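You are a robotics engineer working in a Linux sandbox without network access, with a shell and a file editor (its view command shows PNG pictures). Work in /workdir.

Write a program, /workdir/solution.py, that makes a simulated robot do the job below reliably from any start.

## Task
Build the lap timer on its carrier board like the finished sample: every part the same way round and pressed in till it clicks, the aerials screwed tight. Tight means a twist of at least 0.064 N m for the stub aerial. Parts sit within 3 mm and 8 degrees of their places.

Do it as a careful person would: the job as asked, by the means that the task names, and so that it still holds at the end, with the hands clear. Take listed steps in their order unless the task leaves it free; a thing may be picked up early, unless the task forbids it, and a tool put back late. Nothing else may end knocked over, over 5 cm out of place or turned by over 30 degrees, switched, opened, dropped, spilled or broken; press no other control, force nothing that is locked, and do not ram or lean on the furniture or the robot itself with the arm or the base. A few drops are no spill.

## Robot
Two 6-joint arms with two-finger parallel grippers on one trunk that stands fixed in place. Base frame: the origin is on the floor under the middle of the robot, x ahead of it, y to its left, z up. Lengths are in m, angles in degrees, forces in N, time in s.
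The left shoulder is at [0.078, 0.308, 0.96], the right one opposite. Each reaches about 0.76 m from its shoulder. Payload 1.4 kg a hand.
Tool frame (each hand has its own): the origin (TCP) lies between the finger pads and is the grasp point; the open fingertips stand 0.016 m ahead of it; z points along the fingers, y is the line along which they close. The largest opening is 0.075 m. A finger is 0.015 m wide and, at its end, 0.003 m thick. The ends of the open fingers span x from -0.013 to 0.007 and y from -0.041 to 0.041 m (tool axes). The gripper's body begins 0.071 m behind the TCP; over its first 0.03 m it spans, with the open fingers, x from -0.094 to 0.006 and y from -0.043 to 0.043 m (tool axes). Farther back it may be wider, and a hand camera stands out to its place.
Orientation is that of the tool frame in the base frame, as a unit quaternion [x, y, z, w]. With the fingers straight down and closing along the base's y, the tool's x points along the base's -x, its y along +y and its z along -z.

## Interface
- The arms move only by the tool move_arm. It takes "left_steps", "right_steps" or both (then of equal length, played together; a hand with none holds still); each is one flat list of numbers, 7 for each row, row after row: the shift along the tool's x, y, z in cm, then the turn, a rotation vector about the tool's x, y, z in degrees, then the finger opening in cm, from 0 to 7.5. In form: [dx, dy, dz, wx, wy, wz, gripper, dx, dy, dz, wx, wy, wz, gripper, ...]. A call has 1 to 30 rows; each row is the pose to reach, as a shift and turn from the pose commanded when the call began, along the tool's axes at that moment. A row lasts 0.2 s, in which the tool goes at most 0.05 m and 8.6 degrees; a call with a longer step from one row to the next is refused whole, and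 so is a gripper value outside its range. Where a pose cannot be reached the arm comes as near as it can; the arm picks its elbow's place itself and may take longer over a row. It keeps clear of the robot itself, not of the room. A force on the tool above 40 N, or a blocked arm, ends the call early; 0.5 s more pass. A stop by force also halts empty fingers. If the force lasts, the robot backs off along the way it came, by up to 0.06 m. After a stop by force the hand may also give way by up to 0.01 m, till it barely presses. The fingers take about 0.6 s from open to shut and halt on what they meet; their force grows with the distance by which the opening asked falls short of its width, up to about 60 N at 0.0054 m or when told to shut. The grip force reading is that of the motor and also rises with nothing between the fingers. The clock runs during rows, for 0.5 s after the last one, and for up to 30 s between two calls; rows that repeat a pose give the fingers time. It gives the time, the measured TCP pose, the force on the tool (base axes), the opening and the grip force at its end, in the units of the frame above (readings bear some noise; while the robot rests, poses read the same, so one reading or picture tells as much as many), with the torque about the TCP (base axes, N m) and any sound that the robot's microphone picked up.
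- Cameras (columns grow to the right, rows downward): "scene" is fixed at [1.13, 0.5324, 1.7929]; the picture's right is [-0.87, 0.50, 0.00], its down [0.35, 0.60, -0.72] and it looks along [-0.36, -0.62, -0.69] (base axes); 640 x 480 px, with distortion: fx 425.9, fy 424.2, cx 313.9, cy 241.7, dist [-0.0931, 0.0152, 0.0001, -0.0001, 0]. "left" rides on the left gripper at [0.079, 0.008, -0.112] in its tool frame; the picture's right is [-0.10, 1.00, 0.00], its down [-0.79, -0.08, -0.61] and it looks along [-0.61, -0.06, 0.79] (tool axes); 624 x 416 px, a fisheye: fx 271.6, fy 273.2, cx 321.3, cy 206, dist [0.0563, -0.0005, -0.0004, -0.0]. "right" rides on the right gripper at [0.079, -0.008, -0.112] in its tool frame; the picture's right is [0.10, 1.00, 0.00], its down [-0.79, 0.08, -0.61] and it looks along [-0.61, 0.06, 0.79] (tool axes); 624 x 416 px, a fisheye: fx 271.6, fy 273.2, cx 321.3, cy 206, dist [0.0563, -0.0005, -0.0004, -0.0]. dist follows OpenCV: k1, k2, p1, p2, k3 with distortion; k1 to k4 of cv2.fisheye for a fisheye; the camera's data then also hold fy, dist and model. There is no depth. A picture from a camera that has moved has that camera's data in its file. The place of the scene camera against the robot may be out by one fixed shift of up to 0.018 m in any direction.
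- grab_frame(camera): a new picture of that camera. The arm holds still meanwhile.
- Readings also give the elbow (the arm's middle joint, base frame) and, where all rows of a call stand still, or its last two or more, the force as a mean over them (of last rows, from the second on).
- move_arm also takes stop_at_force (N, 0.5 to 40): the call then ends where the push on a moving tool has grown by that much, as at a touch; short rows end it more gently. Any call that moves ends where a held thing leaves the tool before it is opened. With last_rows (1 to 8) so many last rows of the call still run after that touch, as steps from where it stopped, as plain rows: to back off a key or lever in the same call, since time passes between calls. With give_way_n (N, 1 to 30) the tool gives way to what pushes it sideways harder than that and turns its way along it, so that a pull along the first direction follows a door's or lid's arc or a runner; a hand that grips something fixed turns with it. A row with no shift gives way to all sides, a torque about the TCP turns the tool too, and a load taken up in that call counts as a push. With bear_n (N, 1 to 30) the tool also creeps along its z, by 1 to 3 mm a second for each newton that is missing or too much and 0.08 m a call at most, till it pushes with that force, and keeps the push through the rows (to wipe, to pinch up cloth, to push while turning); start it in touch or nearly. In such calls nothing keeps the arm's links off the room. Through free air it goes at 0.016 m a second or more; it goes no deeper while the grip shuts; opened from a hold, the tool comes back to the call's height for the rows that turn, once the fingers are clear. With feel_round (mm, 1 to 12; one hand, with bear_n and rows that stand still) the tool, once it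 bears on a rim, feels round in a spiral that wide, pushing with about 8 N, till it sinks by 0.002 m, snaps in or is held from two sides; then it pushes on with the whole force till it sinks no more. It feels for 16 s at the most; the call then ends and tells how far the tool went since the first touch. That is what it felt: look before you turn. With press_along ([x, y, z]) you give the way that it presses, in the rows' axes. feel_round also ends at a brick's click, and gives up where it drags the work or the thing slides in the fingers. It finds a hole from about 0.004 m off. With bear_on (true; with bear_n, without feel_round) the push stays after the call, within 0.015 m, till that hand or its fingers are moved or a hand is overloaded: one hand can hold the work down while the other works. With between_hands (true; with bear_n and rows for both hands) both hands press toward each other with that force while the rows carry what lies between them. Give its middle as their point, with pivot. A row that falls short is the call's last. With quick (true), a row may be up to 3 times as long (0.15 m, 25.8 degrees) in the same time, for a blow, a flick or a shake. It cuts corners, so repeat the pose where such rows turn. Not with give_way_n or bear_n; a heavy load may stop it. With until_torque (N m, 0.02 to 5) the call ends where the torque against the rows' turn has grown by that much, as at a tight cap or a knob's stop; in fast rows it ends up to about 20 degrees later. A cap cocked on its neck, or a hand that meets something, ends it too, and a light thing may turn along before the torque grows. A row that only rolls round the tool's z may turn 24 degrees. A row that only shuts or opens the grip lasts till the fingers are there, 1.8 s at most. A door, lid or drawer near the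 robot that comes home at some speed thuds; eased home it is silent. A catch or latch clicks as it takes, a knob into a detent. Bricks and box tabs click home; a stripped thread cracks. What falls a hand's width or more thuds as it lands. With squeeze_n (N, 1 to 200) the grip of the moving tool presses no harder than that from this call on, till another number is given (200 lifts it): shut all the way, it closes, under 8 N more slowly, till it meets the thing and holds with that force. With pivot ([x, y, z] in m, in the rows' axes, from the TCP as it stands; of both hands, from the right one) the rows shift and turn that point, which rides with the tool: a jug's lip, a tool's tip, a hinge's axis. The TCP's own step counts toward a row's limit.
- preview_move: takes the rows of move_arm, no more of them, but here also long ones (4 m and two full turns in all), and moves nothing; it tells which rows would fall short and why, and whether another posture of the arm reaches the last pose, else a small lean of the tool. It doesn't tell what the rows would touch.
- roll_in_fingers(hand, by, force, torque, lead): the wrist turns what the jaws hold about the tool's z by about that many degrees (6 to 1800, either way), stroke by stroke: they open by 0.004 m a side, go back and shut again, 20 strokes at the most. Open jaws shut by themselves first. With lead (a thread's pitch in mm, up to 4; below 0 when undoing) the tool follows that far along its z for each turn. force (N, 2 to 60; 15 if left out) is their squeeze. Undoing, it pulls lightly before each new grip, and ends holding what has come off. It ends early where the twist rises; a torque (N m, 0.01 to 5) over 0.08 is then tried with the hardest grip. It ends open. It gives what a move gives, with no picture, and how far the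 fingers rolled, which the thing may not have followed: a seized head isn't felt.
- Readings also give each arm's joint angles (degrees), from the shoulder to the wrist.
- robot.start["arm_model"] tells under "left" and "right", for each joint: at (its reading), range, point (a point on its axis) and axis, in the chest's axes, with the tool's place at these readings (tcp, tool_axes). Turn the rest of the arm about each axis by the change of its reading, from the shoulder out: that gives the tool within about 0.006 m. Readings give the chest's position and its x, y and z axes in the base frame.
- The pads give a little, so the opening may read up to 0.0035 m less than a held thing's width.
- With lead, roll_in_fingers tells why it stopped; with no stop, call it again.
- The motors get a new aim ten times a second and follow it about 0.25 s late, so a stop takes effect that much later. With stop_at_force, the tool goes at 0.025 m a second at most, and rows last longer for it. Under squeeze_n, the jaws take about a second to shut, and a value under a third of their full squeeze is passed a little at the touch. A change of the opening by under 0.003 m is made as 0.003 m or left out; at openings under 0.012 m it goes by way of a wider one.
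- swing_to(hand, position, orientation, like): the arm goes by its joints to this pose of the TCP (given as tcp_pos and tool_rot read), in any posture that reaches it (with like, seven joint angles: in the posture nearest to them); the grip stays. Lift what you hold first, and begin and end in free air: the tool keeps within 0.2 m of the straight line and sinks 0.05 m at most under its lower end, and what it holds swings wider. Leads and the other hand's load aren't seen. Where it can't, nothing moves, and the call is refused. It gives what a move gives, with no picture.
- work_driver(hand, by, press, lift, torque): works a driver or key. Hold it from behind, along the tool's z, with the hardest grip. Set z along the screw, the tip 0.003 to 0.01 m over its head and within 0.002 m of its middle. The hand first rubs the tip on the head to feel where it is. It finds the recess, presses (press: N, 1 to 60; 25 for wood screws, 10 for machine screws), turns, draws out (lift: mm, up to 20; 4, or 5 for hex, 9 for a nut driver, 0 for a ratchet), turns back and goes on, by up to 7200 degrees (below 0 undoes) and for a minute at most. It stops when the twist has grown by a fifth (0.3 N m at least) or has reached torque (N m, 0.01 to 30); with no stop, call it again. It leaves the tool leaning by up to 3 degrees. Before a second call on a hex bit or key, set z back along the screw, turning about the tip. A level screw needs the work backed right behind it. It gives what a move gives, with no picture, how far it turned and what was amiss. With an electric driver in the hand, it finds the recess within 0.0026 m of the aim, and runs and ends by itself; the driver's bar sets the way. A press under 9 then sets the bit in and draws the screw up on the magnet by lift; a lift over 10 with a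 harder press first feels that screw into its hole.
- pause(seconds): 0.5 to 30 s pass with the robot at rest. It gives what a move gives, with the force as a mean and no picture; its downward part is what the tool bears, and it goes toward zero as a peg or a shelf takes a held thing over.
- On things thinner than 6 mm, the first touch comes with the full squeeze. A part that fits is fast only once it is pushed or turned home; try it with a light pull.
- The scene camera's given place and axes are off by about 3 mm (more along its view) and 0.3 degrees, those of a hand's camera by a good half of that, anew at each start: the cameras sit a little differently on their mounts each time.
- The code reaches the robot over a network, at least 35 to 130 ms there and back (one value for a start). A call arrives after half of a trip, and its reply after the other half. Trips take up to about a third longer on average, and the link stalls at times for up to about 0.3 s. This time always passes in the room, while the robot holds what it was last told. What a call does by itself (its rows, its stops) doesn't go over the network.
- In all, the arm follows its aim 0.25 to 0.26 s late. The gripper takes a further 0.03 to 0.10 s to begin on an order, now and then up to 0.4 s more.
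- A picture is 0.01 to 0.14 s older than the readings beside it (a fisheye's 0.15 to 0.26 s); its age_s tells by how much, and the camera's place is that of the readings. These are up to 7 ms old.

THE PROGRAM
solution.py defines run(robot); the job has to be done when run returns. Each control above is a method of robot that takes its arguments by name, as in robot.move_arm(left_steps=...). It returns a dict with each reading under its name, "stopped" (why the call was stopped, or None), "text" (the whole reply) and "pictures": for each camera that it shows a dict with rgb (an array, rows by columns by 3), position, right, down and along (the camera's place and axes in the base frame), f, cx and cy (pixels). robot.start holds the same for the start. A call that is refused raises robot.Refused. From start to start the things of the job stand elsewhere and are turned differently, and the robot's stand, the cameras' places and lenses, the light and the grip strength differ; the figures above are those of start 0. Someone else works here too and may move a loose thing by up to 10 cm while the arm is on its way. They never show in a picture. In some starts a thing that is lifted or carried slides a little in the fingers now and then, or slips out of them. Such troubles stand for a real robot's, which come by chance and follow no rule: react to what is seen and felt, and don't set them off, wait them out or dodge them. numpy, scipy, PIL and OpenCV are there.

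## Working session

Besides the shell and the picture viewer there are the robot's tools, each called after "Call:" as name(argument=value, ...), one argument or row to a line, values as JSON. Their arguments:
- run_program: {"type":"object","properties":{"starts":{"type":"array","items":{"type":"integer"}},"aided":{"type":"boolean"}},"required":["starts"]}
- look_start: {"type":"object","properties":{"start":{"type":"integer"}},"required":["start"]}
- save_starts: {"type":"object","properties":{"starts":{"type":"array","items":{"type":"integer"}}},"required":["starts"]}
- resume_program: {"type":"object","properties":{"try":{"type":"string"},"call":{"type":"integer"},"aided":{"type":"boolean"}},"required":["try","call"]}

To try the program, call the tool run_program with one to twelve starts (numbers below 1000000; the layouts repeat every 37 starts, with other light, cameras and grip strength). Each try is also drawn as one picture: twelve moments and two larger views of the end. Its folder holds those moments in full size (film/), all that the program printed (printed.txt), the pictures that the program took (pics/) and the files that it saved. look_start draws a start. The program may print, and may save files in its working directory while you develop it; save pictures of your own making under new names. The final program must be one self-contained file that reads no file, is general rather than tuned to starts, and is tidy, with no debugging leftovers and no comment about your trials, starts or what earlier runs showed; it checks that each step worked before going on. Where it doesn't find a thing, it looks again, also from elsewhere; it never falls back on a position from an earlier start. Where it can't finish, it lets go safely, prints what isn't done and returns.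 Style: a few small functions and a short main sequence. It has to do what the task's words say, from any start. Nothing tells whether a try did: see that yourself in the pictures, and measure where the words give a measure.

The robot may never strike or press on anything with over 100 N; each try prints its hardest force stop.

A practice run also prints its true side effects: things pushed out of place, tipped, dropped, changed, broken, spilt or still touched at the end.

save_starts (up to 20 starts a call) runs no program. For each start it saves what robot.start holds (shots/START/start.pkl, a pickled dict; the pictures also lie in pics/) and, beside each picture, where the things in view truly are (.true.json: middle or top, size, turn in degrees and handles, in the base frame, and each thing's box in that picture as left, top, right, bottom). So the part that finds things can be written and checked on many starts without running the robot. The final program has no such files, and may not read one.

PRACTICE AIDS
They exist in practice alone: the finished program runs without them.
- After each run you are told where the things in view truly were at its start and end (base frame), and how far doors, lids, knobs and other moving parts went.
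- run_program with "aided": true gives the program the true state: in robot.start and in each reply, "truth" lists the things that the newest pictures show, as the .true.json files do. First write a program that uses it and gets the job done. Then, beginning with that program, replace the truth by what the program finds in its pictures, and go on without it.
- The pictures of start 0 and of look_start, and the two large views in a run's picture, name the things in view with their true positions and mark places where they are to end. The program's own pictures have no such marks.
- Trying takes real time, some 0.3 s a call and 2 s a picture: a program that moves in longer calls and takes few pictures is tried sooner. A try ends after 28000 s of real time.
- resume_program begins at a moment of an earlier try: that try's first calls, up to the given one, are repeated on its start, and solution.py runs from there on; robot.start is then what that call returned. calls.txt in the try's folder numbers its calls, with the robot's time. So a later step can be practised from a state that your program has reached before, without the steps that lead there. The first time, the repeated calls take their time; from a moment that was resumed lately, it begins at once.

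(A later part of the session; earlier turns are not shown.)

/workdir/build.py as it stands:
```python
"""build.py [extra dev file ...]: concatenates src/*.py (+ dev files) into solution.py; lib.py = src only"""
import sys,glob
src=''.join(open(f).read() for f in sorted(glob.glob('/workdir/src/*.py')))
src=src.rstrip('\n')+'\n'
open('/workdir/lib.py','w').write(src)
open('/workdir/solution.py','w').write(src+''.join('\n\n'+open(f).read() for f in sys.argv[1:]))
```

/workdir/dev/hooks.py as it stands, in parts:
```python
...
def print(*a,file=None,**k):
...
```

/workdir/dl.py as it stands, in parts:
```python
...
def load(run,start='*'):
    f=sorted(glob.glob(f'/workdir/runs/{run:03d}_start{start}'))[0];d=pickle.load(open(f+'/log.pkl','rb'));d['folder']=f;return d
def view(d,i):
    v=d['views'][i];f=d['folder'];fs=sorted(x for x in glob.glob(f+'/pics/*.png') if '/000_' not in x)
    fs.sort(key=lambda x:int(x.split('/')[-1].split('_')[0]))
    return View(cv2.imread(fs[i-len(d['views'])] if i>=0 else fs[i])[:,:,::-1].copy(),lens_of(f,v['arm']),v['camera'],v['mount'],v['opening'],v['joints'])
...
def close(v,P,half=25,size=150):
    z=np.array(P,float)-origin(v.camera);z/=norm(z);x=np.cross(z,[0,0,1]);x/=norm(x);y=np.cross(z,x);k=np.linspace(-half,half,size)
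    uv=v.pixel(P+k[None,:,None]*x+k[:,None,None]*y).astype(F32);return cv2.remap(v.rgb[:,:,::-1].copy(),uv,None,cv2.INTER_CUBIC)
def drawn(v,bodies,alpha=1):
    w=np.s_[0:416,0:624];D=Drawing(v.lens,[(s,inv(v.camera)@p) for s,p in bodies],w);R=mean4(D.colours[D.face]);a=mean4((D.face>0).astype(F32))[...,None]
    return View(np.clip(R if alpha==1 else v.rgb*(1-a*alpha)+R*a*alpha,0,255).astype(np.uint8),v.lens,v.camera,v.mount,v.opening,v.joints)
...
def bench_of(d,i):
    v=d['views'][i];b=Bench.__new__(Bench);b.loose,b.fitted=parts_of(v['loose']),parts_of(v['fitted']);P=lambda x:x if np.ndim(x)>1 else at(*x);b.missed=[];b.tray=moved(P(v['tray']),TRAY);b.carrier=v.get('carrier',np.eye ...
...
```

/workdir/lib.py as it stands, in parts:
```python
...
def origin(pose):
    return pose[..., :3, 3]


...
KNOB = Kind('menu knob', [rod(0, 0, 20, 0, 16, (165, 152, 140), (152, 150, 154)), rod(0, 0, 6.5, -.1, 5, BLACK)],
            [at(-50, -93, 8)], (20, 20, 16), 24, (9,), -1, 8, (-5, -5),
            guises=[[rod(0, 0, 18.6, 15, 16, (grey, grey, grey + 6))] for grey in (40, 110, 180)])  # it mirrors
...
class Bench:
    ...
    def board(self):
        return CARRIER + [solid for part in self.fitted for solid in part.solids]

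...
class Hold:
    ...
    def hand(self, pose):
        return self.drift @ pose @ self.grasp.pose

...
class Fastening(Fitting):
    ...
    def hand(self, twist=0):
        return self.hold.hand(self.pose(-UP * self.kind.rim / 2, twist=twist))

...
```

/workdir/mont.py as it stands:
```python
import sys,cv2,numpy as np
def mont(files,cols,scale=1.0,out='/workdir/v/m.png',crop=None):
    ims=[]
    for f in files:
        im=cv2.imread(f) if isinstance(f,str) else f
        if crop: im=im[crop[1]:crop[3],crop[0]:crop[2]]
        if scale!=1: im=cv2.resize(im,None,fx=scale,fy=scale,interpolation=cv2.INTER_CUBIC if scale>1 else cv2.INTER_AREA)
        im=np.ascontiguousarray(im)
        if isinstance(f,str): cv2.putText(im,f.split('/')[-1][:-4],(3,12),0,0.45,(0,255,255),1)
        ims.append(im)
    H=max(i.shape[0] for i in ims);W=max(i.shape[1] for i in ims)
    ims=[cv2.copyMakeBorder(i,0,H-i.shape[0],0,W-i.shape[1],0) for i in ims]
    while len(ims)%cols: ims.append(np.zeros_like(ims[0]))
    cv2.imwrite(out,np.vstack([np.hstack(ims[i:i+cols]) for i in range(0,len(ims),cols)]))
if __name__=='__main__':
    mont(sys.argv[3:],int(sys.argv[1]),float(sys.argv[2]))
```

```bash
cd /workdir; python sm.py 29; cat a9.py a10.py a3.py a8.py a4.py
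```

```text
== 029_start483
  42@75 knob T25 >25 h !
  67@145 green T-0 >0 h h h x [133 key cap is not where i] SEAR [181 loose green key cap wa]
  181@413 red T-0 [189 key cap does not lie a] T-0 >0 h x !!
  224@498 buzze T14 >15 h x !!
  259@572 aeria T-0 >st T-35 >55 h S
  379@833 proce T0 >0 h h !
  417@905 logge T-0 >0 h !
  442@948 aeria T-1 >st T-30 >60 h S
  END 573 calls 1211s wall 2709 cpu 232
== 029_start490
  42@79 knob T0 >0 h !
  67@140 green T-0 >0 h >st [102 key cap has shifted in] T-0 >0 h x h x h h >st >st [177 key cap did not go int] T-0 >0 h h h h x >st [251 key cap did not go int] T-0 >0 >st [273 key cap has shifted in] T25 >25 h !
  298@574 red T-10 >-10 h !
  324@629 buzze T25 >25 h !
  350@683 aeria T41 >-40 h S
  459@922 proce T0 >0 h h !
  497@991 logge T20 >20 h !
  523@1044 aeria T50 >-40 h S
  END 632 calls 1283s wall 2824 cpu 148
== 029_start493
  42@92 knob T25 >25 h !
  68@164 green T30 >30 h !
  94@214 red SEAR [131 loose red key cap was ]
  131@380 fuse T5 >st T-35 >55 h !
  174@464 aeria T-26 >65 h S
  334@745 aeria T5 >st T-40 >50 h <379 limit> S
  508@1065 buzze T50 >50 h !
  533@1127 aeria T10 >st
  END 552 calls 1172s wall 2563 cpu 280
== 029_start494
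  42@94 knob T30 >30 h !
  67@168 green T0 >0 >st >st [90 key cap cannot go in a] T-0 >0 >st [113 key cap has shifted in] T15 >15 >st [138 key cap has shifted in] T15 >15 h !
  163@384 red T16 >20 h !
  189@436 buzze SEAR T20 [228 does not hold the buzz] T21 [238 does not hold the buzz] T-10 >st T20 >20 h !
  280@853 aeria T-4 >st T-40 >50 h S
  END 433 calls 1185s wall 2736 cpu 639
== 029_start495
  42@78 knob T45 >45 h !
  68@148 green T41 <74 limit> [79 did not get down to th] [81 key cap cannot be grip] [83 key cap cannot be grip] [85 key cap cannot be grip] [87 key cap cannot be grip] [89 key cap cannot be grip] [91 key cap cannot be grip] [93 key cap cannot be grip] [95 key cap cannot be grip] [97 key cap cannot be grip] [99 key cap cannot be grip] [101 key cap cannot be grip] [103 key cap cannot be grip] [105 key cap cannot be grip]
  105@370 red T35 >35 h !!
  133@435 fuse T14 >st T-35 >55 h !
  178@532 aeria T-30 [187 did not get down to th] T-30 [196 did not get down to th] T15 >st T-30 >60 h S
  455@1011 aeria T15 >st T-30 >60 h (held) h CARR h
  END 527 calls 1158s wall 2554 cpu 336
== 029_start497
  42@76 knob T35 >35 h !
  67@148 green T-25 >-25 h !
  92@194 red T26 >25 h !
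  118@245 fuse T-1 [130 does not hold the fuse] T-1 [140 does not hold the fuse] [144 is not where it was] [146 cannot be gripped as i] [148 cannot be gripped as i] [150 cannot be gripped as i] [152 cannot be gripped as i] [154 cannot be gripped as i] [156 cannot be gripped as i] [158 cannot be gripped as i] T48 >st [177 has shifted in the fin] T40 >40 h x !!
  218@480 aeria T-35 >55 h S
  371@761 aeria T60 >st T-30 >60 h S
  579@1116 buzze T45 >45 h !
  END 606 calls 1178s wall 2717 cpu 199
== 029_start503
  42@81 knob T20 >22 h !
  67@156 green T-10 >-10 >st [91 key cap has shifted in] T20 >20 h x h x h x h x >st [170 key cap did not go int] T0 >0 >st [193 key cap has shifted in] T25 >25 h x >st [225 key cap has shifted in] T15 >15 h x h x h x h x >st [304 key cap did not go int] T20 >20 h x h x h x h x >st [384 key cap did not go int] T-30 >-30 >st [408 key cap has shifted in] T15 >15 >st >st [430 key cap cannot go in a] T-5 >-5 >st [453 key cap has shifted in] T-30 >-30 >st [478 key cap has shifted in] T45 >45 h x h x h x h x >st [558 key cap did not go int]
  END 558 calls 1161s wall 2607 cpu 170
== 029_start504
  42@94 knob T-15 >-15 h !
  69@184 green T40 >40 h x h x h !
  127@302 red T35 >35 h !
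  152@347 fuse T15 >st T-35 [180 did not get down to th] T49 >st T45 >45 h !
  225@508 aeria T5 >st T-40 >50 h S
  396@826 aeria T5 >st T-40 >50 h S
  END 569 calls 1152s wall 2616 cpu 176
== 029_start508
  42@83 knob T-0 >11 h !!
  69@173 green T-0 >0 h >st [100 key cap has shifted in] T-0 >0 h x h h h >st >st [173 key cap did not go int] T-0 >0 >st [195 key cap has shifted in] T20 >20 h !
  221@453 red T-0 >0 h !
  247@505 buzze T35 >35 h x !!
  284@585 aeria T0 >st T-40 >50 h S
  408@849 proce T35 >35 h !!
  443@918 logge T0 >st T0 >0 h !
  487@1008 aeria T-11 >st T-35 >55 h S
  END 611 calls 1269s wall 2799 cpu 186
== 029_start511
  42@78 knob T40 >40 h !
  67@146 green T-0 >0 >st >st [90 key cap cannot go in a] T-0 >0 >st [112 key cap has shifted in] T15 >15 h x x x x x x x x x x x x
  253@502 red T35 >35 h !
  280@556 buzze T25 >25 h x <317 limit> <318 limit> h CARR <323 limit> CARR !!
  333@660 aeria T10 >st T-40 >50 h h S
  501@982 proce T15 >15 h !!
  534@1041 logge SEAR [574 loose logger was found]
  END 574 calls 1195s wall 2546 cpu 251
== 029_start515
  42@90 knob T-1 >0 h !
  68@177 green T20 >20 h !
  94@225 red T-10 >-10 h !
  119@272 fuse T-0 [129 does not hold the fuse] T-35 >55 h x h h x h x >st [212 did not go into its so] T50 >50 h x h >st [264 cannot go in as it is ] T50 >50 h !
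  289@604 aeria T-30 >60 h (held) h h h S
  490@995 aeria T30 >st T-40 >50 h S
  END 660 calls 1327s wall 3043 cpu 183
== 029_start516
  42@94 knob T24 >25 h x h x h x h x >st [121 knob did not go into i] T25 >25 h x h !
  162@347 green T-15 >-15 h !
  187@398 red T-10 >-10 h !
  212@444 fuse T25 >st T5 >st T-35 >55 h !
  273@578 aeria T14 >st T-40 >50 h S
  450@903 aeria T0 >st T-40 >50 h S
  END 635 calls 1226s wall 2834 cpu 213
from dl import *
import re
def held_cases(kind):
    """(d, view index, expected pose by the planned grasp) for each look at a held part"""
    out=[]
    for f in sorted(glob.glob('runs/029_*/log.pkl')):
        d=pickle.load(open(f,'rb'));d['folder']=f[:-8];G=None
        F=[x for x in d['fits'] if KINDS[x['kind']] is kind and x['view']>=20];seen=set()
        for x in F:
            i=x['view'];v=d['views'][i]
            if i in seen: continue
            seen.add(i)
            if not 12<v['opening']<max(kind.size[:2])+1: G=None;continue
            tool=v['camera']@inv(v['mount'])
            first=G is None
            if first: G=inv(x['guess'])@tool
            out.append((d,i,tool@inv(G),G,first))
    return out
if __name__=='__main__':
  for kind in (START_CAP,STOP_CAP):
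    C=held_cases(kind);print(kind.name,len(C));rows=[]
    for d,i,P,G,first in C:
        V=view(d,i);e=origin(inv(P)@V.camera);e[2]=0;e/=norm(e)
        s=lambda p:map_coordinates(np.dstack([blur(V.rgb.astype(F32),1)]),np.c_[np.tile(V.pixel(put(P,p))[::-1],(3,1)),range(3)].T,order=1).round()
        if first or len(rows)%3==0: print(d['folder'][-3:],i,first,'pitch %.0f'%np.degrees(np.arcsin(-(P@G)[2,0])),'top',s(e*3+[0,0,11]),s(-e*3+[0,0,11]),'side',s(e*7.5+[0,0,5.5]),'med',np.median(V.rgb[V.clear],0))
        rows.append(1)
from a9 import *
def run(kind,C,tag):
    R=[]
    for d,i,P,G,first in C:
        V=view(d,i);b=bench_of(d,i);b.loose=[p for p in b.loose if p.kind is not kind];p=Part(kind,P)
        m,seen=b.locate(V,p,P,spread(2,.7,2,1,3,1,pose=G@at(z=12)),6)
        R.append(np.r_[gap(G,inv(seen)@P@G)[[0,1,2,4]],m])
    R=np.array(R);print(tag,len(R),'mean',R.mean(0),'sd',R.std(0),'max',abs(R).max(0),'min m %.2f'%R[:,4].min());return R
G=held_cases(START_CAP);Rd=held_cases(STOP_CAP)
g1=[c for c in G if c[4] and not c[0]['folder'].endswith('503')];r1=[c for c in Rd if c[4]];r2=[c for c in Rd if not c[4]]
g2=[c for j,c in enumerate(G) if not c[4] and (G[j-1][4]) and not c[0]['folder'].endswith('503')]
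for name,mk in (('none',lambda c:()),('dark',lambda c:[[rod(0,0,15,0,11,tuple(np.multiply(c,.75)),tuple(np.multiply(c,.3)))]]),('dark+grey',lambda c:[[rod(0,0,15,0,11,tuple(np.multiply(c,.75)),t)] for t in(tuple(np.multiply(c,.3)),tuple(np.multiply(c,.25)+80))])):
    START_CAP.guises,STOP_CAP.guises=mk(GREEN),mk(RED);print(name)
    run(START_CAP,g1,' green taken');run(STOP_CAP,r1,' red taken');run(STOP_CAP,r2,' red board');run(START_CAP,g2,' green board')
ims=[]
for kind,C in((START_CAP,g1[:10]),(STOP_CAP,r1),(STOP_CAP,r2[:10])):
  for d,i,P,G,first in C:
    V=view(d,i);b=bench_of(d,i);b.loose=[p for p in b.loose if p.kind is not kind];p=Part(kind,P)
    m,seen=b.locate(V,p,P,spread(2,.7,2,1,3,1,pose=G@at(z=12)),6);c=p.middle
    im=close(V,c,15,135)
    z=c-origin(V.camera);z/=norm(z);x=np.cross(z,[0,0,1]);x/=norm(x);y=np.cross(z,x)
    for pose,col in((P,(255,255,0)),(seen,(0,255,255))):
        for h in(0,11):
            Q=put(pose,turn('z',np.arange(0,360,15))[:,:3,0]*7.5+[0,0,h]);r=Q-origin(V.camera);Q=origin(V.camera)+r*(((c-origin(V.camera))@z)/(r@z))[:,None]-c
            for a,bb in zip(Q@x,Q@y): im[int(np.clip((bb+15)/30*134,0,134)),int(np.clip((a+15)/30*134,0,134))]=col
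    ims.append(im)
mont(ims,10)
from dl import *
import sys
def ratio(view,part):
    top=part.middle+UP*part.kind.size[2]/2
    circle=turn('z',np.arange(0,360,45))[:,:3,0]
    inner,outer=(map_coordinates(view.rgb.astype(F32).max(2),view.pixel(top+circle*r).T[::-1],order=1) for r in (1,part.kind.size[0]/3))
    return inner.min()/np.median(outer)
R=[]
for f in sorted(glob.glob('runs/02[5-9]_*/log.pkl')):
    d=pickle.load(open(f,'rb'));d['folder']=f[:-8]
    seen=set();n=len(d['views'])
    if len(glob.glob(d['folder']+'/pics/*.png'))-3!=n: continue
    for i in range(10,n-1):
        v=d['views'][i];w=d['views'][min(i+1,n-1)] if i>=20 else d['views'][15 if i<15 else 20]
        for p in parts_of(w['loose']):
            if p.kind in(KNOB,START_CAP,STOP_CAP) and abs(p.pose[2,2])>.7:
                c=put(inv(v['camera']),p.middle)
                if norm(c)<270 and c[2]/norm(c)>.8 and (p.kind.name,round(norm(c)/60)) not in seen:
                    V=view(d,i)
                    if not V.shows(p.solids) or likeness(V,p.kind.solids,p.pose,[])[0]<.6: continue
                    seen.add((p.kind.name,round(norm(c)/60)))
                    r=ratio(V,p);im=close(V,p.middle,16,70);cv2.putText(im,'%.2f %s'%(r,'u' if p.pose[2,2]>0 else 'D'),(1,9),0,.35,(255,255,0),1);cv2.putText(im,d['folder'].split('start')[1]+' %d'%norm(c),(1,68),0,.3,(255,255,0),1)
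                    R.append((r,im))
R.sort(key=lambda x:x[0]);print(len(R),np.round([r for r,_ in R],2))
mont([im for _,im in R[:100]],20)
from dl import *
import sys,lib
def debug(run,st,i,P,radius=125,centre=None):
    d=load(run,st);b=bench_of(d,i);V=view(d,i);V.information=d['views'][i]['information'];P=np.array(P,float)
    S=Scan(b,V);kinds=[k for k in KINDS if b.seats_left(k)]
    S.patch(P);G=sorted((g for k in kinds for g in S.guesses(k)),key=lambda g:-g[0])
    print('==',st,i,'dist %.0f'%norm(origin(V.camera)-P),'info',V.information is not None)
    for g in G[:6]:
        s,p=S.polish(*g[1:]);q=p.quality;m=b.refine(V,p,3);print('  %s rough %.0f score %.0f q %.2f m %.2f'%(p.kind.name,g[0],s,q,m),p.middle,'up %.1f'%p.pose[2,2])
    ims=[close(V,P,40,200)]
    for a in (S.thing,S.known):
        W=View(np.repeat((a*255).astype(np.uint8)[...,None],3,2),V.lens,V.camera,V.mount,V.opening,V.joints);ims.append(close(W,P,40,200))
    return ims
if __name__=='__main__':
    mont(debug(29,511,112,[69,-145,-5])+debug(29,511,122,[69,-145,-5])+debug(29,511,124,[69,-145,-5])+debug(29,511,5,[69,-145,-5])+debug(29,493,33,[79,163,-6])+debug(29,493,31,[79,163,-6])+debug(29,493,18,[79,163,-6]),6)
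from dl import *
import sys
def shots(run,st,P,n=6,half=55,size=220,rng=None):
    d=load(run,st);L=[]
    for i,v in enumerate(d['views']):
        if rng and not rng[0]<=i<=rng[1]: continue
        c=put(inv(v['camera']),P)
        if c[2]/norm(c)>.6: L.append((norm(c)/(c[2]/norm(c))**2,i))
    ims=[]
    for _,i in sorted(sorted(L)[:n],key=lambda x:x[1]):
        V=view(d,i);im=close(V,np.array(P,float),half,size);cv2.putText(im,f'{st}.{i} d{norm(origin(V.camera)-P):.0f}',(1,11),0,.42,(255,255,0),1);ims.append(im)
    return ims
if __name__=='__main__':
    d=load(29,495);p=[p for p in parts_of(d['views'][30]['loose']) if p.kind is START_CAP][0];print(p.middle,d['views'][30]['tray'])
    mont(shots(29,495,p.middle)+shots(29,493,[79,163,-6])+shots(29,511,[69,-145,-5])+shots(29,494,[-45,-168,-3]),6)
```

```bash
cd /workdir; sed -n '/INSTALL green/,/INSTALL red/p' runs/029_start511/trace.txt | sed -E 's/^\[([0-9]+) [0-9]+ [0-9\/]+\] +/\1 /; s/ +/ /g; s/\[ /[/g' | cut -c1-200 | sed -n '45,100p'; echo; sed -n '/INSTALL menu/,/INSTALL green/p' runs/029_start516/trace.txt | sed -E 's/^\[([0-9]+) [0-9]+ [0-9\/]+\] +/\1 /; s/ +/ /g; s/\[ /[/g' | grep -v lower | cut -c1-200 | head -70
```

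```text
104 locate v31 m-0.25 moved [0. -0.2 -0.3 -0.7 -0.3 -0.1] reg [0.4 -2. -0.6 -0.1 -0.4 -0. ]
104 locate v31 m0.37 moved [2.4 -4.7 -7.2 -4.6 -1.8 -0.1] reg [0.4 -2. -0.6 -0.1 -0.4 -0. ]
104 locate v31 m0.36 moved [3.2 -6.8 -6.2 -6.3 -2.4 -0.2] reg [0.4 -2. -0.6 -0.1 -0.4 -0. ]
104 locate v31 m0.31 moved [1.2 -2.4 -4.7 2.7 1.1 0.1] reg [0.4 -2. -0.6 -0.1 -0.4 -0. ]
104 ABANDON w13.7 [-53.7 -61.1 32.3]
106 FREE True 7.2
106 goal stage (array([-97. , -386. , -5.5]), 'p0 y22 l0', 'slack 43')
108 lower 12 0 [-0.2 -0.2 -0. ] lag [-1.2 0.5 -1. 1.2 -1.6 1.3]
109 lower 16 1 [0.3 -0.1 -3.4] lag [-1.2 0.5 -1. 1.2 -1.6 1.3]
112 TROUBLE the green key cap has shifted in the fingers 
114 locate v32 m0.85 moved [-0.2 -1.3 -0.2 0.1 0. 4.3] reg None
114 locate v32 m0.85 moved [-0.6 -0.7 -0.2 0.1 -0. 5.6] reg None
114 locate v32 m0.84 moved [-0. -1.5 -0.1 -0.1 -0.1 2.8] reg None
114 locate v32 m0.64 moved [-1.2 2. -0. 0.1 0. -2.5] reg None
114 locate v32 m0.94 moved [-0.1 0.9 -0.3 0.2 0.1 -0.5] reg None
114 locate v32 m0.94 moved [0. 0.3 -0.3 0.2 0.2 0.6] reg None
114 scan v32 [-97. -386. 0.] ['fuse [-121.7 -422.7 0.2] yaw -18 tilt 90 q0.58', 'green key cap [-99. -387.4 -0.3] yaw 14 tilt 0 q0.72']
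114 take green key cap [-99. -387.4 -0.3] yaw 14 tilt 0 q0.72 right p15 y-46 l0 cost 2.1
116 lower 12 0 [0.6 -0.2 -0.5] lag [0.3 1.3 -0.7 -1.3 0.2 -1.4]
117 locate v33 m0.85 moved [1.8 1.5 -0.2 0.2 0.3 -0.2] reg None
118 lower 26 0 [-0.8 -0. 0.6] lag [-0.5 0.4 -1. 1.8 0.1 2.3]
121 FREE True 10.7
123 locate v34 m0.70 moved [2.1 -2.3 -0.1 1.1 0.8 -0.1] reg None
123 taken w13.7 slip [2.3 0.1 0.9 0.1 -0.7 -0.1]
123 goal SEAT ('p15 y-75 l0', 'slack 15')
125 lower 12 0 [0.1 -0.9 -0.2] lag [-1.3 -1.9 3.9 -3.7 -0.4 -2.8]
126 locate v35 m0.54 moved [-0.2 -0.4 0.2 0.2 0.1 -0. ] reg [1.6 -2.6 1.3 -0.5 -0.2 -0. ]
126 locate v35 m0.48 moved [0.6 -3. 7.6 8.1 2.2 0.1] reg [1.6 -2.6 1.3 -0.5 -0.2 -0. ]
126 locate v35 m0.45 moved [1.2 -4.4 7.7 3.2 0.8 -0. ] reg [1.6 -2.6 1.3 -0.5 -0.2 -0. ]
126 locate v35 m0.45 moved [1.1 -4.6 6.6 4.4 1.2 0. ] reg [1.6 -2.6 1.3 -0.5 -0.2 -0. ]
126 AT [-1.4 -3.1 10.9 -9.8 -3.4 -0.2] raw [-1.3 -3.2 10.8 -9.7 -3.4 -0.3] slip [2.6 0.4 1. 0.1 -0.8 -0.1] m0.54 
127 lower 8 1 [-0.6 1.4 0.3] lag [-1.3 -1.9 3.9 -3.7 -0.4 -2.8]
129 locate v36 m0.50 moved [0. -0.1 -0.5 1.3 0.3 -0. ] reg [1.8 -2.8 1.4 -0.5 -0.3 -0. ]
129 locate v36 m0.50 moved [0.3 -1. -1.8 3.9 1.1 -0. ] reg [1.8 -2.8 1.4 -0.5 -0.3 -0. ]
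129 locate v36 m0.51 moved [0.1 -1. -1.4 -4.2 -1.2 -0.1] reg [1.8 -2.8 1.4 -0.5 -0.3 -0. ]
129 locate v36 m0.48 moved [0.3 -0.3 -0.5 7.6 2.1 0.1] reg [1.8 -2.8 1.4 -0.5 -0.3 -0. ]
129 ON [-3.2 -0.1 3.9 -9.1 -3.2 -0. ] raw [-2.6 -1.7 2.9 -8.2 -3. -0. ] slip [1.5 0.5 2.2 0.1 -1.2 -0.1] m0.50 want z4.1
132 lower 8 1 [-0.1 0.2 -0.2] lag [-1.3 -1.9 3.9 -3.7 -0.4 -2.8]
133 HOOKED [0.7 -1.9] [0.3 -0.8] [0.4 -1.4 0.1 -0.2 -0. -0.4]
134 PUSH 21 False [0.1 -0.6 1.7 0. -0.3 0.1]
135 PUSH 28 False [-0. 0. 0.9 0. -0.1 0.3]
136 locate v37 m0.52 moved [-0.2 -0.1 -0.6 1.3 0.2 -0.1] reg [1.7 -2.9 0.3 -0.5 -0.2 -0. ]
136 locate v37 m0.50 moved [0.1 -0.9 -1.9 3.3 0.8 -0.1] reg [1.7 -2.9 0.3 -0.5 -0.2 -0. ]
136 locate v37 m0.51 moved [0. -0.8 -1.5 -6.4 -1.9 -0.1] reg [1.7 -2.9 0.3 -0.5 -0.2 -0. ]
136 locate v37 m0.38 moved [1. -1.8 1.4 -2.1 -0.6 -0.1] reg [1.7 -2.9 0.3 -0.5 -0.2 -0. ]
136 AT [-0.4 -0.2 0.1 0.6 -0. 0.2] raw [-0.4 -0.3 -0.1 1.4 0.1 0.1] slip [1.4 0.7 1.8 0.1 -1.7 -0.1] m0.52 
136 SITS True [0.5 0.1 0.6]
137 <move_arm> {'heard': 'snap'}
139 FASTEN right p15 y-75 l0 [-1.6 2.7 18.6] 0 slack 15
141 lower 12 0 [0.9 -0.6 0.2] lag [-1.4 1.4 -3. 1.1 -0.7 -2.5]
143 lower 26 1 [-0.1 -0.7 -0.5] lag [-1.4 1.4 -3. 1.1 -0.7 -2.5]
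144 PUSH 30 False [-1.4 -0.8 0.3 -0.1 -0.1 0.1]
149 locate v39 m0.75 moved [-0.1 -0.3 -1.6 1. -0.7 -0.2] reg [0.6 -0.9 -0.9 -0.1 -0.2 0.1]
149 SITS True [0.3 0.2 1.3]
149 REVIEW True
149 FASTEN right p-35 y120 l0 [-4.9 4.9 16.8] 0 slack 26

42 INSTALL menu knob [-50. -93. 8.]
44 locate v19 m0.86 moved [0.1 0. -0.3 0.2 0.5 0.7] reg [-0.1 -1.8 -0.9 0.1 -0. -0. ]
44 locate v19 m0.86 moved [-0.5 0.2 -0.3 0.2 0.5 0.2] reg [-0.1 -1.8 -0.9 0.1 -0. -0. ]
44 locate v19 m0.94 moved [-1.2 -0.4 -0.2 0. 0.1 -6. ] reg [-0.1 -1.8 -0.9 0.1 -0. -0. ]
44 locate v19 m0.94 moved [0. -0.4 -0.2 -0. 0.1 -4.7] reg [-0.1 -1.8 -0.9 0.1 -0. -0. ]
44 locate v19 m0.50 moved [-0.7 2.5 -0.3 -1.6 -0. 3.5] reg [-0.1 -1.8 -0.9 0.1 -0. -0. ]
44 locate v19 m0.47 moved [-0.8 3.1 -0.3 -1.3 1.2 4.3] reg [-0.1 -1.8 -0.9 0.1 -0. -0. ]
44 locate v19 m0.50 moved [-1.8 3.6 -0.4 -2.2 0.5 4.5] reg [-0.1 -1.8 -0.9 0.1 -0. -0. ]
44 locate v19 m0.18 moved [1.4 0.2 0.8 2.4 -4.4 -1.9] reg [-0.1 -1.8 -0.9 0.1 -0. -0. ]
44 scan v19 [-107.1 6.1 -3.7] ['menu knob [-107. 6.1 -3.8] yaw 8 tilt 1 q0.68', 'red key cap [-105.4 56.2 -6.2] yaw -18 tilt 0 q0.77']
44 take menu knob [-107. 6.1 -3.8] yaw 8 tilt 1 q0.68 left p24 y-22 l0 cost 1.8
47 locate v20 m0.76 moved [-0.3 0.3 0.4 -0.2 -0.2 4.2] reg [0.4 -0.4 -0.2 0.2 -0.1 0.2]
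51 FREE True 8.7
53 locate v21 m0.85 moved [1.6 -0.5 -0.1 1. 2.1 0.1] reg [0.1 -0.7 -0.2 0.3 0. 0.2]
53 taken w18.8 slip [0.8 -0.1 -0.5 0.1 -1.2 0. ]
53 goal SEAT ('p25 y-34 l0', 'slack 18')
56 locate v22 m0.68 moved [1.2 -0.7 -0.6 -0.2 -0.3 0.2] reg [2.4 0.8 -0.8 0.5 -0.2 0.3]
56 AT [4. 2.1 13.4 -5.7 -8.2 0.4] raw [5. 1.4 12.9 -5.8 -8.4 0.5] slip [0.8 -0.3 -0.8 0.2 -1. 0.1] m0.68 
59 locate v23 m0.74 moved [0.5 -0.3 -0.1 -0.4 -0.6 0. ] reg [2.1 -0.6 -0.3 0.4 -0.2 0.2]
59 ON [-2. 3. 7.6 -6. -8.2 0. ] raw [0.6 1. 6.3 -6.1 -8.4 0. ] slip [-0.8 -0.5 1.9 0.2 -0.7 0.1] m0.74 want z8.5
63 HOOKED [1.6 -1.2] [0.6 -0.5] [-2.1 1.3 8. 0.5 0.4 -0.1]
64 PUSH 21 False [-1.3 -0.3 8.9 -0.1 -0.5 -0. ]
65 PUSH 28 False [-0.5 0.8 8.4 0.3 -0.2 0.2]
66 locate v24 m0.76 moved [1.1 -1. -0.9 1.9 2.5 0.2] reg [1.9 -0.9 -1.1 0.5 -0.1 0.1]
66 AT [-0.3 -2.1 7.4 1.4 1.1 -0. ] raw [0.1 -2.4 6.9 2.3 2.4 0. ] slip [0.3 -0.3 0.9 0.3 -2.2 0.1] m0.76 
66 SITS False [2.1 7.4 1.8]
68 FREE True 7.4
71 locate v25 m0.67 moved [1.5 -0.9 -0.6 0.3 0.3 -0.1] reg [2.3 0.6 -0.1 0.5 -0.2 0.3]
71 AT [-0.1 1.1 12. -5.9 -7.7 -0.3] raw [1.1 0.2 11.4 -5.7 -7.6 -0.3] slip [0.6 -0.5 0.8 0.3 -2.4 0. ] m0.67 
74 locate v26 m0.69 moved [1.1 -0.3 -0.2 -0.4 -0.3 -0.2] reg [1.5 -2. -0.3 0.4 -0.2 0.2]
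74 ON [-1.7 2.9 6.9 -6.2 -8.2 -0.1] raw [1.2 0.7 5.7 -6.4 -8.3 -0.2] slip [-0.9 -1.1 3.1 0.2 -2.2 0. ] m0.69 want z8.5
78 HOOKED [1.6 -1.2] [2.1 -1.6] [-0.4 -0.3 9. 0.3 0.5 -0.2]
79 PUSH 21 False [0.3 -2.2 9.4 -0.2 -0.2 -0.1]
80 PUSH 28 False [3.7 -0.6 9.1 -0.4 -0.7 0.2]
81 locate v27 m0.72 moved [1.5 -1.2 -1.2 0.6 1.3 0.1] reg [1.4 -1.5 -1.1 0.4 -0.1 0. ]
81 AT [3.5 -4.5 7.2 -0.1 0.1 -0.2] raw [4.1 -4.9 6.7 0.2 0.7 -0.1] slip [0. -1. 1.9 0.1 -2.9 0.1] m0.72 
81 SITS False [5.7 7.2 0.2]
83 FREE True 7.6
86 locate v28 m0.63 moved [0.9 -0.9 -0.2 2.3 4. 0. ] reg [2.3 0.8 -0.7 0.5 -0.2 0.3]
86 AT [0.5 0.2 11.7 -4.9 -5.9 0. ] raw [1.4 -0.5 11.1 -3.8 -3.9 0.1] slip [1. -0.9 2. 0. -5.2 0.2] m0.63 
89 locate v29 m0.65 moved [0.9 -0.7 -0.5 0.8 1.9 -0.1] reg [2.1 -0.4 -0.6 0.4 -0.2 0.2]
89 ON [-2.3 2.8 6.8 -5.5 -6.8 -0.2] raw [0.7 0.5 5.6 -5.1 -5.8 -0.2] slip [-0.5 -1.1 4. -0.2 -6.2 0.4] m0.65 want z8.5
93 HOOKED [1.6 -1.2] [-0.8 0.6] [-3.3 1.2 8.3 0.2 0.4 -0.3]
94 PUSH 21 False [0.1 1. 9.8 -0.3 -0.7 0.1]
95 PUSH 28 False [2.5 -0. 9.3 0. -0.3 0.1]
96 locate v30 m0.77 moved [0.5 -1. -0.1 0.4 0.8 0.3] reg [1.3 -1.6 -1.3 0.5 -0. 0.1]
96 AT [1.6 -3.7 8.8 0.2 0.1 -0. ] raw [1.9 -3.9 8.7 0.4 0.5 0.1] slip [0.2 -0.6 3.8 -0.2 -6.7 0.5] m0.77 
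96 SITS False [4.1 8.8 0.2]
98 FREE True 7.5
101 locate v31 m0.70 moved [1. -1.2 -1.7 1.6 2.8 0.5] reg [2.5 0.5 -1.3 0.4 0. 0.2]
101 AT [-3.2 -5.4 11.3 6.8 9.5 0.2] raw [-1.9 -6.4 10.1 7.6 11. 0.5] slip [0.3 -0.3 3.2 -0.2 -8.3 0.8] m0.70 
104 locate v32 m0.73 moved [0.5 -0.6 -0.8 1. 1.8 0.4] reg [2.6 0.3 -0.8 0.4 -0.1 0.2]
104 ON [-1.9 -0.5 8.5 6.9 9. 0.2] raw [-0.8 -1.3 7.4 7.4 9.9 0.4] slip [0.1 -0.2 3.5 -0.3 -9.3 1. ] m0.73 want z8.5
108 HOOKED [-1.6 1.2] [0.6 -0.5] [2.1 0.8 7.4 0.1 -0.4 -0.2]
109 PUSH 21 False [3.3 1. 8.2 -0.3 -0.8 0.2]
110 PUSH 28 False [5.2 -1.5 7.8 -0.4 -0.9 0.2]
111 locate v33 m0.63 moved [1.2 -0.1 0.4 1.3 1.8 -0.1] reg [3.1 -0.5 -0.1 0.4 -0.3 0.2]
111 AT [6.5 -2.5 8.9 0.2 -0.2 0. ] raw [6.7 -2.6 8.7 0.8 0.7 -0. ] slip [1.3 -0.8 3.6 -0.3 -10.4 0.9] m0.63 
111 SITS False [7. 8.9 0.3]
113 FREE True 6.2
113 ABANDON w18.8 [-50.4 -92.4 37. ]
115 FREE True 6.4
115 goal stage (array([-146. , -131. , -11.5]), 'p35 y-35 l1', 'slack 40')
121 TROUBLE the menu knob did not go into its socket 
123 locate v34 m0.80 moved [-0.1 0.3 -0.1 -0.1 0. 0.9] reg [0.7 -2.6 -1.8 0.4 0. 0.1]
123 locate v34 m0.13 moved [-0.8 -1.5 0.4 -2.4 -2.2 3.3] reg [0.7 -2.6 -1.8 0.4 0. 0.1]
123 locate v34 m0.15 moved [2.7 -0. 0.2 2.3 -1.4 8.8] reg [0.7 -2.6 -1.8 0.4 0. 0.1]
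123 locate v34 m0.03 moved [0.6 -1. 0.3 -0.7 -3.7 0.9] reg [0.7 -2.6 -1.8 0.4 0. 0.1]
123 locate v34 m-0.32 moved [0.4 -1. 0.7 -4.4 -0.4 1.5] reg [0.7 -2.6 -1.8 0.4 0. 0.1]
123 locate v34 m0.23 moved [-0.9 -0.8 -0. 0. 0. -1.4] reg [0.7 -2.6 -1.8 0.4 0. 0.1]
```

```bash
cd /workdir; export OMP_NUM_THREADS=1 OPENBLAS_NUM_THREADS=1; python build.py; cat > a11.py <<'E'
from dl import *
d=load(29,516)
for i in (22,23,24):
    T=d['views'][i]['truth']
    for t in T:
        if 'knob' in t['name'] or 'carrier' in t['name']: print(i,{k:v for k,v in t.items() if k!='box'})
E
python a11.py | cut -c1-330; cat fake.py | head -80
```

```text
"""fake.py START [slip] : runs solution.py on a crude kinematic stand-in, to catch logic errors"""
import sys,os,importlib.util,time
import pl
from dl import *
class Fake:
    class Refused(Exception): pass
    def __init__(s,st,trouble=0):
        s.start=common_dev.start(st);c=-origin(locate_carrier(s.start['pictures']['scene']))[:2];c=np.round(c/50)*50
        s.base=at(*-c,-CARRIER_HEIGHT);s.parts=pl.parts(st,c);s.rng=np.random.default_rng(st);s.t=0;s.trouble=trouble;s.A={};s.seated=set()
        for n,side in(('left',1),('right',-1)):
            p=frame(Rotation.from_quat(s.start[n+'_tool_rot']).as_matrix(),np.multiply(s.start[n+'_tcp_pos'],1e3))
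            s.A[n]=dict(side=side,cmd=p,pose=p,w=75,held=None,lens=Lens(s.start['pictures'][n]))
        s.G=height_map([TABLE,*MAT,TRAY[0]]);s.H=height_map(CARRIER,s.G)
    def true(s,a,pose=None):
        q=inverse(a['side'],a['pose'] if pose is None else pose)[0];return s.base@forward(a['side'],q+misreading(q,np.zeros(17)))
    def reply(s,**k):
        r=dict(time=s.t,stopped=None,text='');r.update(k)
        for n,a in s.A.items():
            r.update({n+'_tcp_pos':(origin(a['pose'])/1e3).round(4).tolist(),n+'_tool_rot':Rotation.from_matrix(a['pose'][:3,:3]).as_quat().round(3).tolist(),n+'_grip_width':a['w']/1e3,n+'_contact_force':[0,0,0],n+'_ft_torque':[0,0,0]})
        return r
    def drop(s,p):
        m=p.middle+np.r_[s.rng.normal(0,6,2),0];R=rests(p.kind);R=R[0] if s.rng.random()<.6 else R[s.rng.integers(len(R))]
        p.pose=at(m[0],m[1],max(BENCH,height_at(s.H,m)))@turn('z',s.rng.uniform(0,360))@R;print('FAKE dropped',p.kind.name,p.middle)
    def move_arm(s,**k):
        n='left' if 'left_steps' in k else 'right';a=s.A[n];rows=np.reshape(k[n+'_steps'],(-1,7));c0=a['cmd'];heard=''
        assert len(rows)<=30
        for r in rows:
            c=c0@step(np.r_[r[:3]*10,r[3:6]]);g=gap(a['cmd'],c)
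            if norm(g[:3])>50 or norm(g[3:])>8.6: raise s.Refused('step %s'%g)
            a['cmd']=c;p=a['held'];s.t+=.2
            if p is None: a['pose']=c;continue
            new=s.true(a,c)@a['rel'];seat=min(p.kind.seats,key=lambda t:norm(origin(t)-origin(p.pose)));near=norm((origin(seat)-origin(p.pose))[:2])<8
            if p in s.seated:
                if p.kind is AERIAL and norm(origin(new)-origin(seat))<5: a['pose']=c;p.pose=new
                continue
            depth=origin(seat)[2]+p.kind.rim-origin(new)[2] if near else height_at(s.G,p.middle)-put(new,corners(p.kind.solids))[:,2].min()
            if depth<=0: a['pose']=c;p.pose=new;a['touch']=False
            elif not a.get('touch'): a['pose']=at(z=depth)@c if depth<8 else a['pose'];p.pose=s.true(a)@a['rel'];a['touch']=True
            if near and depth>(10 if p.kind is AERIAL else 40) and norm((origin(seat)-origin(p.pose))[:2])<8 and s.rng.random()<.12:
                tw=min((seat@turn('z',i*360/p.kind.symmetry) for i in range(p.kind.symmetry)),key=lambda t:norm(gap(t,p.pose)[3:]))
                if norm(gap(tw,p.pose)[3:])<16: a['pose']=inv(s.base)@tw@inv(p.pose)@s.base@a['pose'];p.pose=tw;a['rel']=inv(s.true(a))@tw;s.seated.add(p);heard='snap'
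            if s.trouble and depth<-15 and s.rng.random()<s.trouble: s.drop(p);a['held']=None;a['w']=0;return s.reply(stopped='the thing left the hand')
        o=rows[-1,6]*10;s.t+=.5
        if 'until_torque' in k: return s.reply(stopped='torque')
        if o>0:
            a['w']=o
            if a['held'] and a['held'] not in s.seated:
                p=a['held'];h=corners(p.solids)[:,2].min()-height_at(s.G,p.middle)
                if h>3: s.drop(p)
            a['held']=None
        elif a['w']>0 and a['held'] is None:
            T=s.true(a);a['w']=0
            for p in s.parts:
                line=put(T,[(x,y,z) for y in np.arange(-38,38,.25) for x,z in((0,14),(0,8),(-4,14),(4,14))]);inside=np.any([(line@x.normals.T<=x.offsets).all(1) for x in p.solids],0)
                if inside.any():
                    ys=np.repeat(np.arange(-38,38,.25),4)[inside]
                    if abs(ys.mean())<9:
                        if p not in s.seated: p.pose=T@at(y=-(ys.max()+ys.min())/2)@inv(T)@p.pose
                        a.update(w=np.ptp(ys)-1.2,held=p,rel=inv(T)@p.pose,touch=True);break
        if s.trouble and s.rng.random()<s.trouble and len(rows)>8:
            P=[p for p in s.parts if p not in s.seated and all(x['held'] is not p for x in s.A.values())]
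            if P:
                p=P[s.rng.integers(len(P))];m=p.middle+np.r_[s.rng.uniform(-70,70,2),0]
                if abs(height_at(grow(s.H,25),m)-height_at(s.G,p.middle))<.1 and m[0]>-165 and m[0]<0 and min(norm(q.middle-m) for q in s.parts)>40: p.pose=at(*m-p.middle)@p.pose;print('FAKE moved',p.kind.name)
        return s.reply(heard=heard)
    def swing_to(s,hand,position,orientation,like):
        a=s.A[hand];a['cmd']=a['pose']=frame(Rotation.from_quat(orientation).as_matrix(),np.multiply(position,1e3));return s.reply()
    def grab_frame(s,camera):
        a=s.A[camera];m=at(78.9,7.7*a['side'],-112.3)@turn('z',90+5.6*a['side'])@turn('x',-37.75);T=s.true(a);eye=inv(T@m)
        D=Drawing(a['lens'],[([TABLE,*MAT,*TRAY,*CARRIER,*FIXTURES],eye),(hand_solids(a['w']+1.2*(a['held'] is not None)),inv(m))]+[(p.solids,eye) for p in s.parts],np.s_[0:416,0:624])
        up=D.normals[:,2:].clip(0,1);C=D.colours*(SIDE_LIGHT+up*np.subtract(1,SIDE_LIGHT));C[0]=90
        rgb=(blur(mean4(C.astype(F32)[D.face]),.7)+s.rng.normal(0,2,(416,624,3))).clip(0,255).astype(np.uint8);c=a['pose']@m
        return s.reply(pictures={camera:dict(s.start['pictures'][camera],rgb=rgb,position=origin(c)/1e3,right=c[:3,0],down=c[:3,1],along=c[:3,2])})
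if __name__=='__main__':
    st=int(sys.argv[1]);f=Fake(st,float(sys.argv[2]) if len(sys.argv)>2 else 0);d=f'/workdir/runs/fake{st}';os.makedirs(d,exist_ok=True);os.system(f'cp /workdir/solution.py {d}/');os.chdir(d);sys.path.insert(0,d)
    import solution;solution.run(f);print('FAKE',st,'seated',len(f.seated),'sim time',round(f.t),'cpu',round(time.process_time()),[p.kind.name for p in f.parts if p not in f.seated][:6])
```

```bash
cd /workdir; export OMP_NUM_THREADS=1 OPENBLAS_NUM_THREADS=1; cat > a11.py <<'E'
from dl import *
d=load(29,516)
for i in (19,20,21,22,23,24):
    T=d['views'][i]['truth']
    print(i,[t['name'] for t in T][:12])
print(T[0])
E
python a11.py | cut -c1-530; ls runs/029_start516 runs/029_start516/pics | head -30; grep -n "SPIN" runs/029_start516/trace.txt runs/029_start490/trace.txt | head -5
```

```text
19 ['video receiver module', 'video receiver module', 'video receiver module', 'video receiver module', 'green processor module', 'purple logger module', 'blue display module', 'red power module', 'round buzzer', 'yellow fuse', 'round cell', 'round cell']
20 ['video receiver module', 'video receiver module', 'video receiver module', 'video receiver module', 'green processor module', 'purple logger module', 'blue display module', 'red power module', 'round buzzer', 'yellow fuse', 'round cell', 'round cell']
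21 ['video receiver module', 'video receiver module', 'video receiver module', 'video receiver module', 'green processor module', 'purple logger module', 'blue display module', 'red power module', 'round buzzer', 'yellow fuse', 'round cell', 'round cell']
22 ['video receiver module', 'video receiver module', 'video receiver module', 'video receiver module', 'green processor module', 'purple logger module', 'blue display module', 'red power module', 'round buzzer', 'yellow fuse', 'round cell', 'round cell']
23 ['video receiver module', 'video receiver module', 'video receiver module', 'video receiver module', 'green processor module', 'purple logger module', 'blue display module', 'red power module', 'round buzzer', 'yellow fuse', 'round cell', 'round cell']
24 ['video receiver module', 'video receiver module', 'video receiver module', 'video receiver module', 'green processor module', 'purple logger module', 'blue display module', 'red power module', 'round buzzer', 'yellow fuse', 'round cell', 'round cell']
{'name': 'video receiver module', 'centre': [0.565, -0.032, 0.774], 'size': [0.024, 0.028, 0.015], 'yaw': -83.0, 'tilt': 0, 'foot_top_z': [0.766, 0.781]}
runs/029_start516:
calls.txt
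film
film.png
log.pkl
pics
printed.txt
solution.py
trace.txt

runs/029_start516/pics:
000_left.json
000_left.png
000_right.json
000_right.png
000_scene.json
000_scene.png
006_right.json
006_right.png
008_right.json
008_right.png
011_right.json
011_right.png
013_right.json
013_right.png
016_right.json
016_right.png
018_right.json
018_right.png
021_right.json
runs/029_start490/trace.txt:475:[336 653 1443/92]    SPIN buzzer [  15.4 -173.2   22.2] yaw -1 tilt 2 q0.51 (array([  22.8, -169.8,   22.4]), 0.0, 1)
runs/029_start490/trace.txt:481:[339 660 1455/92]    SPIN buzzer [ 60.6 -56.9  20.2] yaw 89 tilt 8 q0.51 (array([ 68.5, -56.7,  20.4]), 89.0, 9)
runs/029_start490/trace.txt:485:[342 664 1464/94]    SPIN buzzer [ 61.3 -56.2  16.1] yaw 90 tilt 9 q0.51 (array([ 69.5, -54.7,  15.4]), 90.0, 9)
```

```bash
cd /workdir; export OMP_NUM_THREADS=1 OPENBLAS_NUM_THREADS=1; cat > a11.py <<'E'
from dl import *
d=load(29,516)
for i in (19,22):
    T=d['views'][i]['truth']
    print(i,[t['name'] for t in T][12:])
ims=[]
for i in range(21,34):
    V=view(d,i);F=[f for f in d['fits'] if f['view']==i][0];c=np.array([-50,-93,16.]) if i>21 else origin(F['pose'])+[0,0,8]
    b=bench_of(d,i)
    ims.append(np.vstack([close(V,c,22,180),close(drawn(V,[(KNOB.solids,F['pose']),(b.board(),np.eye(4)),(V.hand[:4],V.tool)]),c,22,180)]))
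mont(ims,7)
E
python a11.py | cut -c1-530
```

```text
19 ['stub aerial', 'stub aerial', 'stub aerial', 'stub aerial']
22 ['stub aerial', 'stub aerial', 'stub aerial', 'stub aerial']
```

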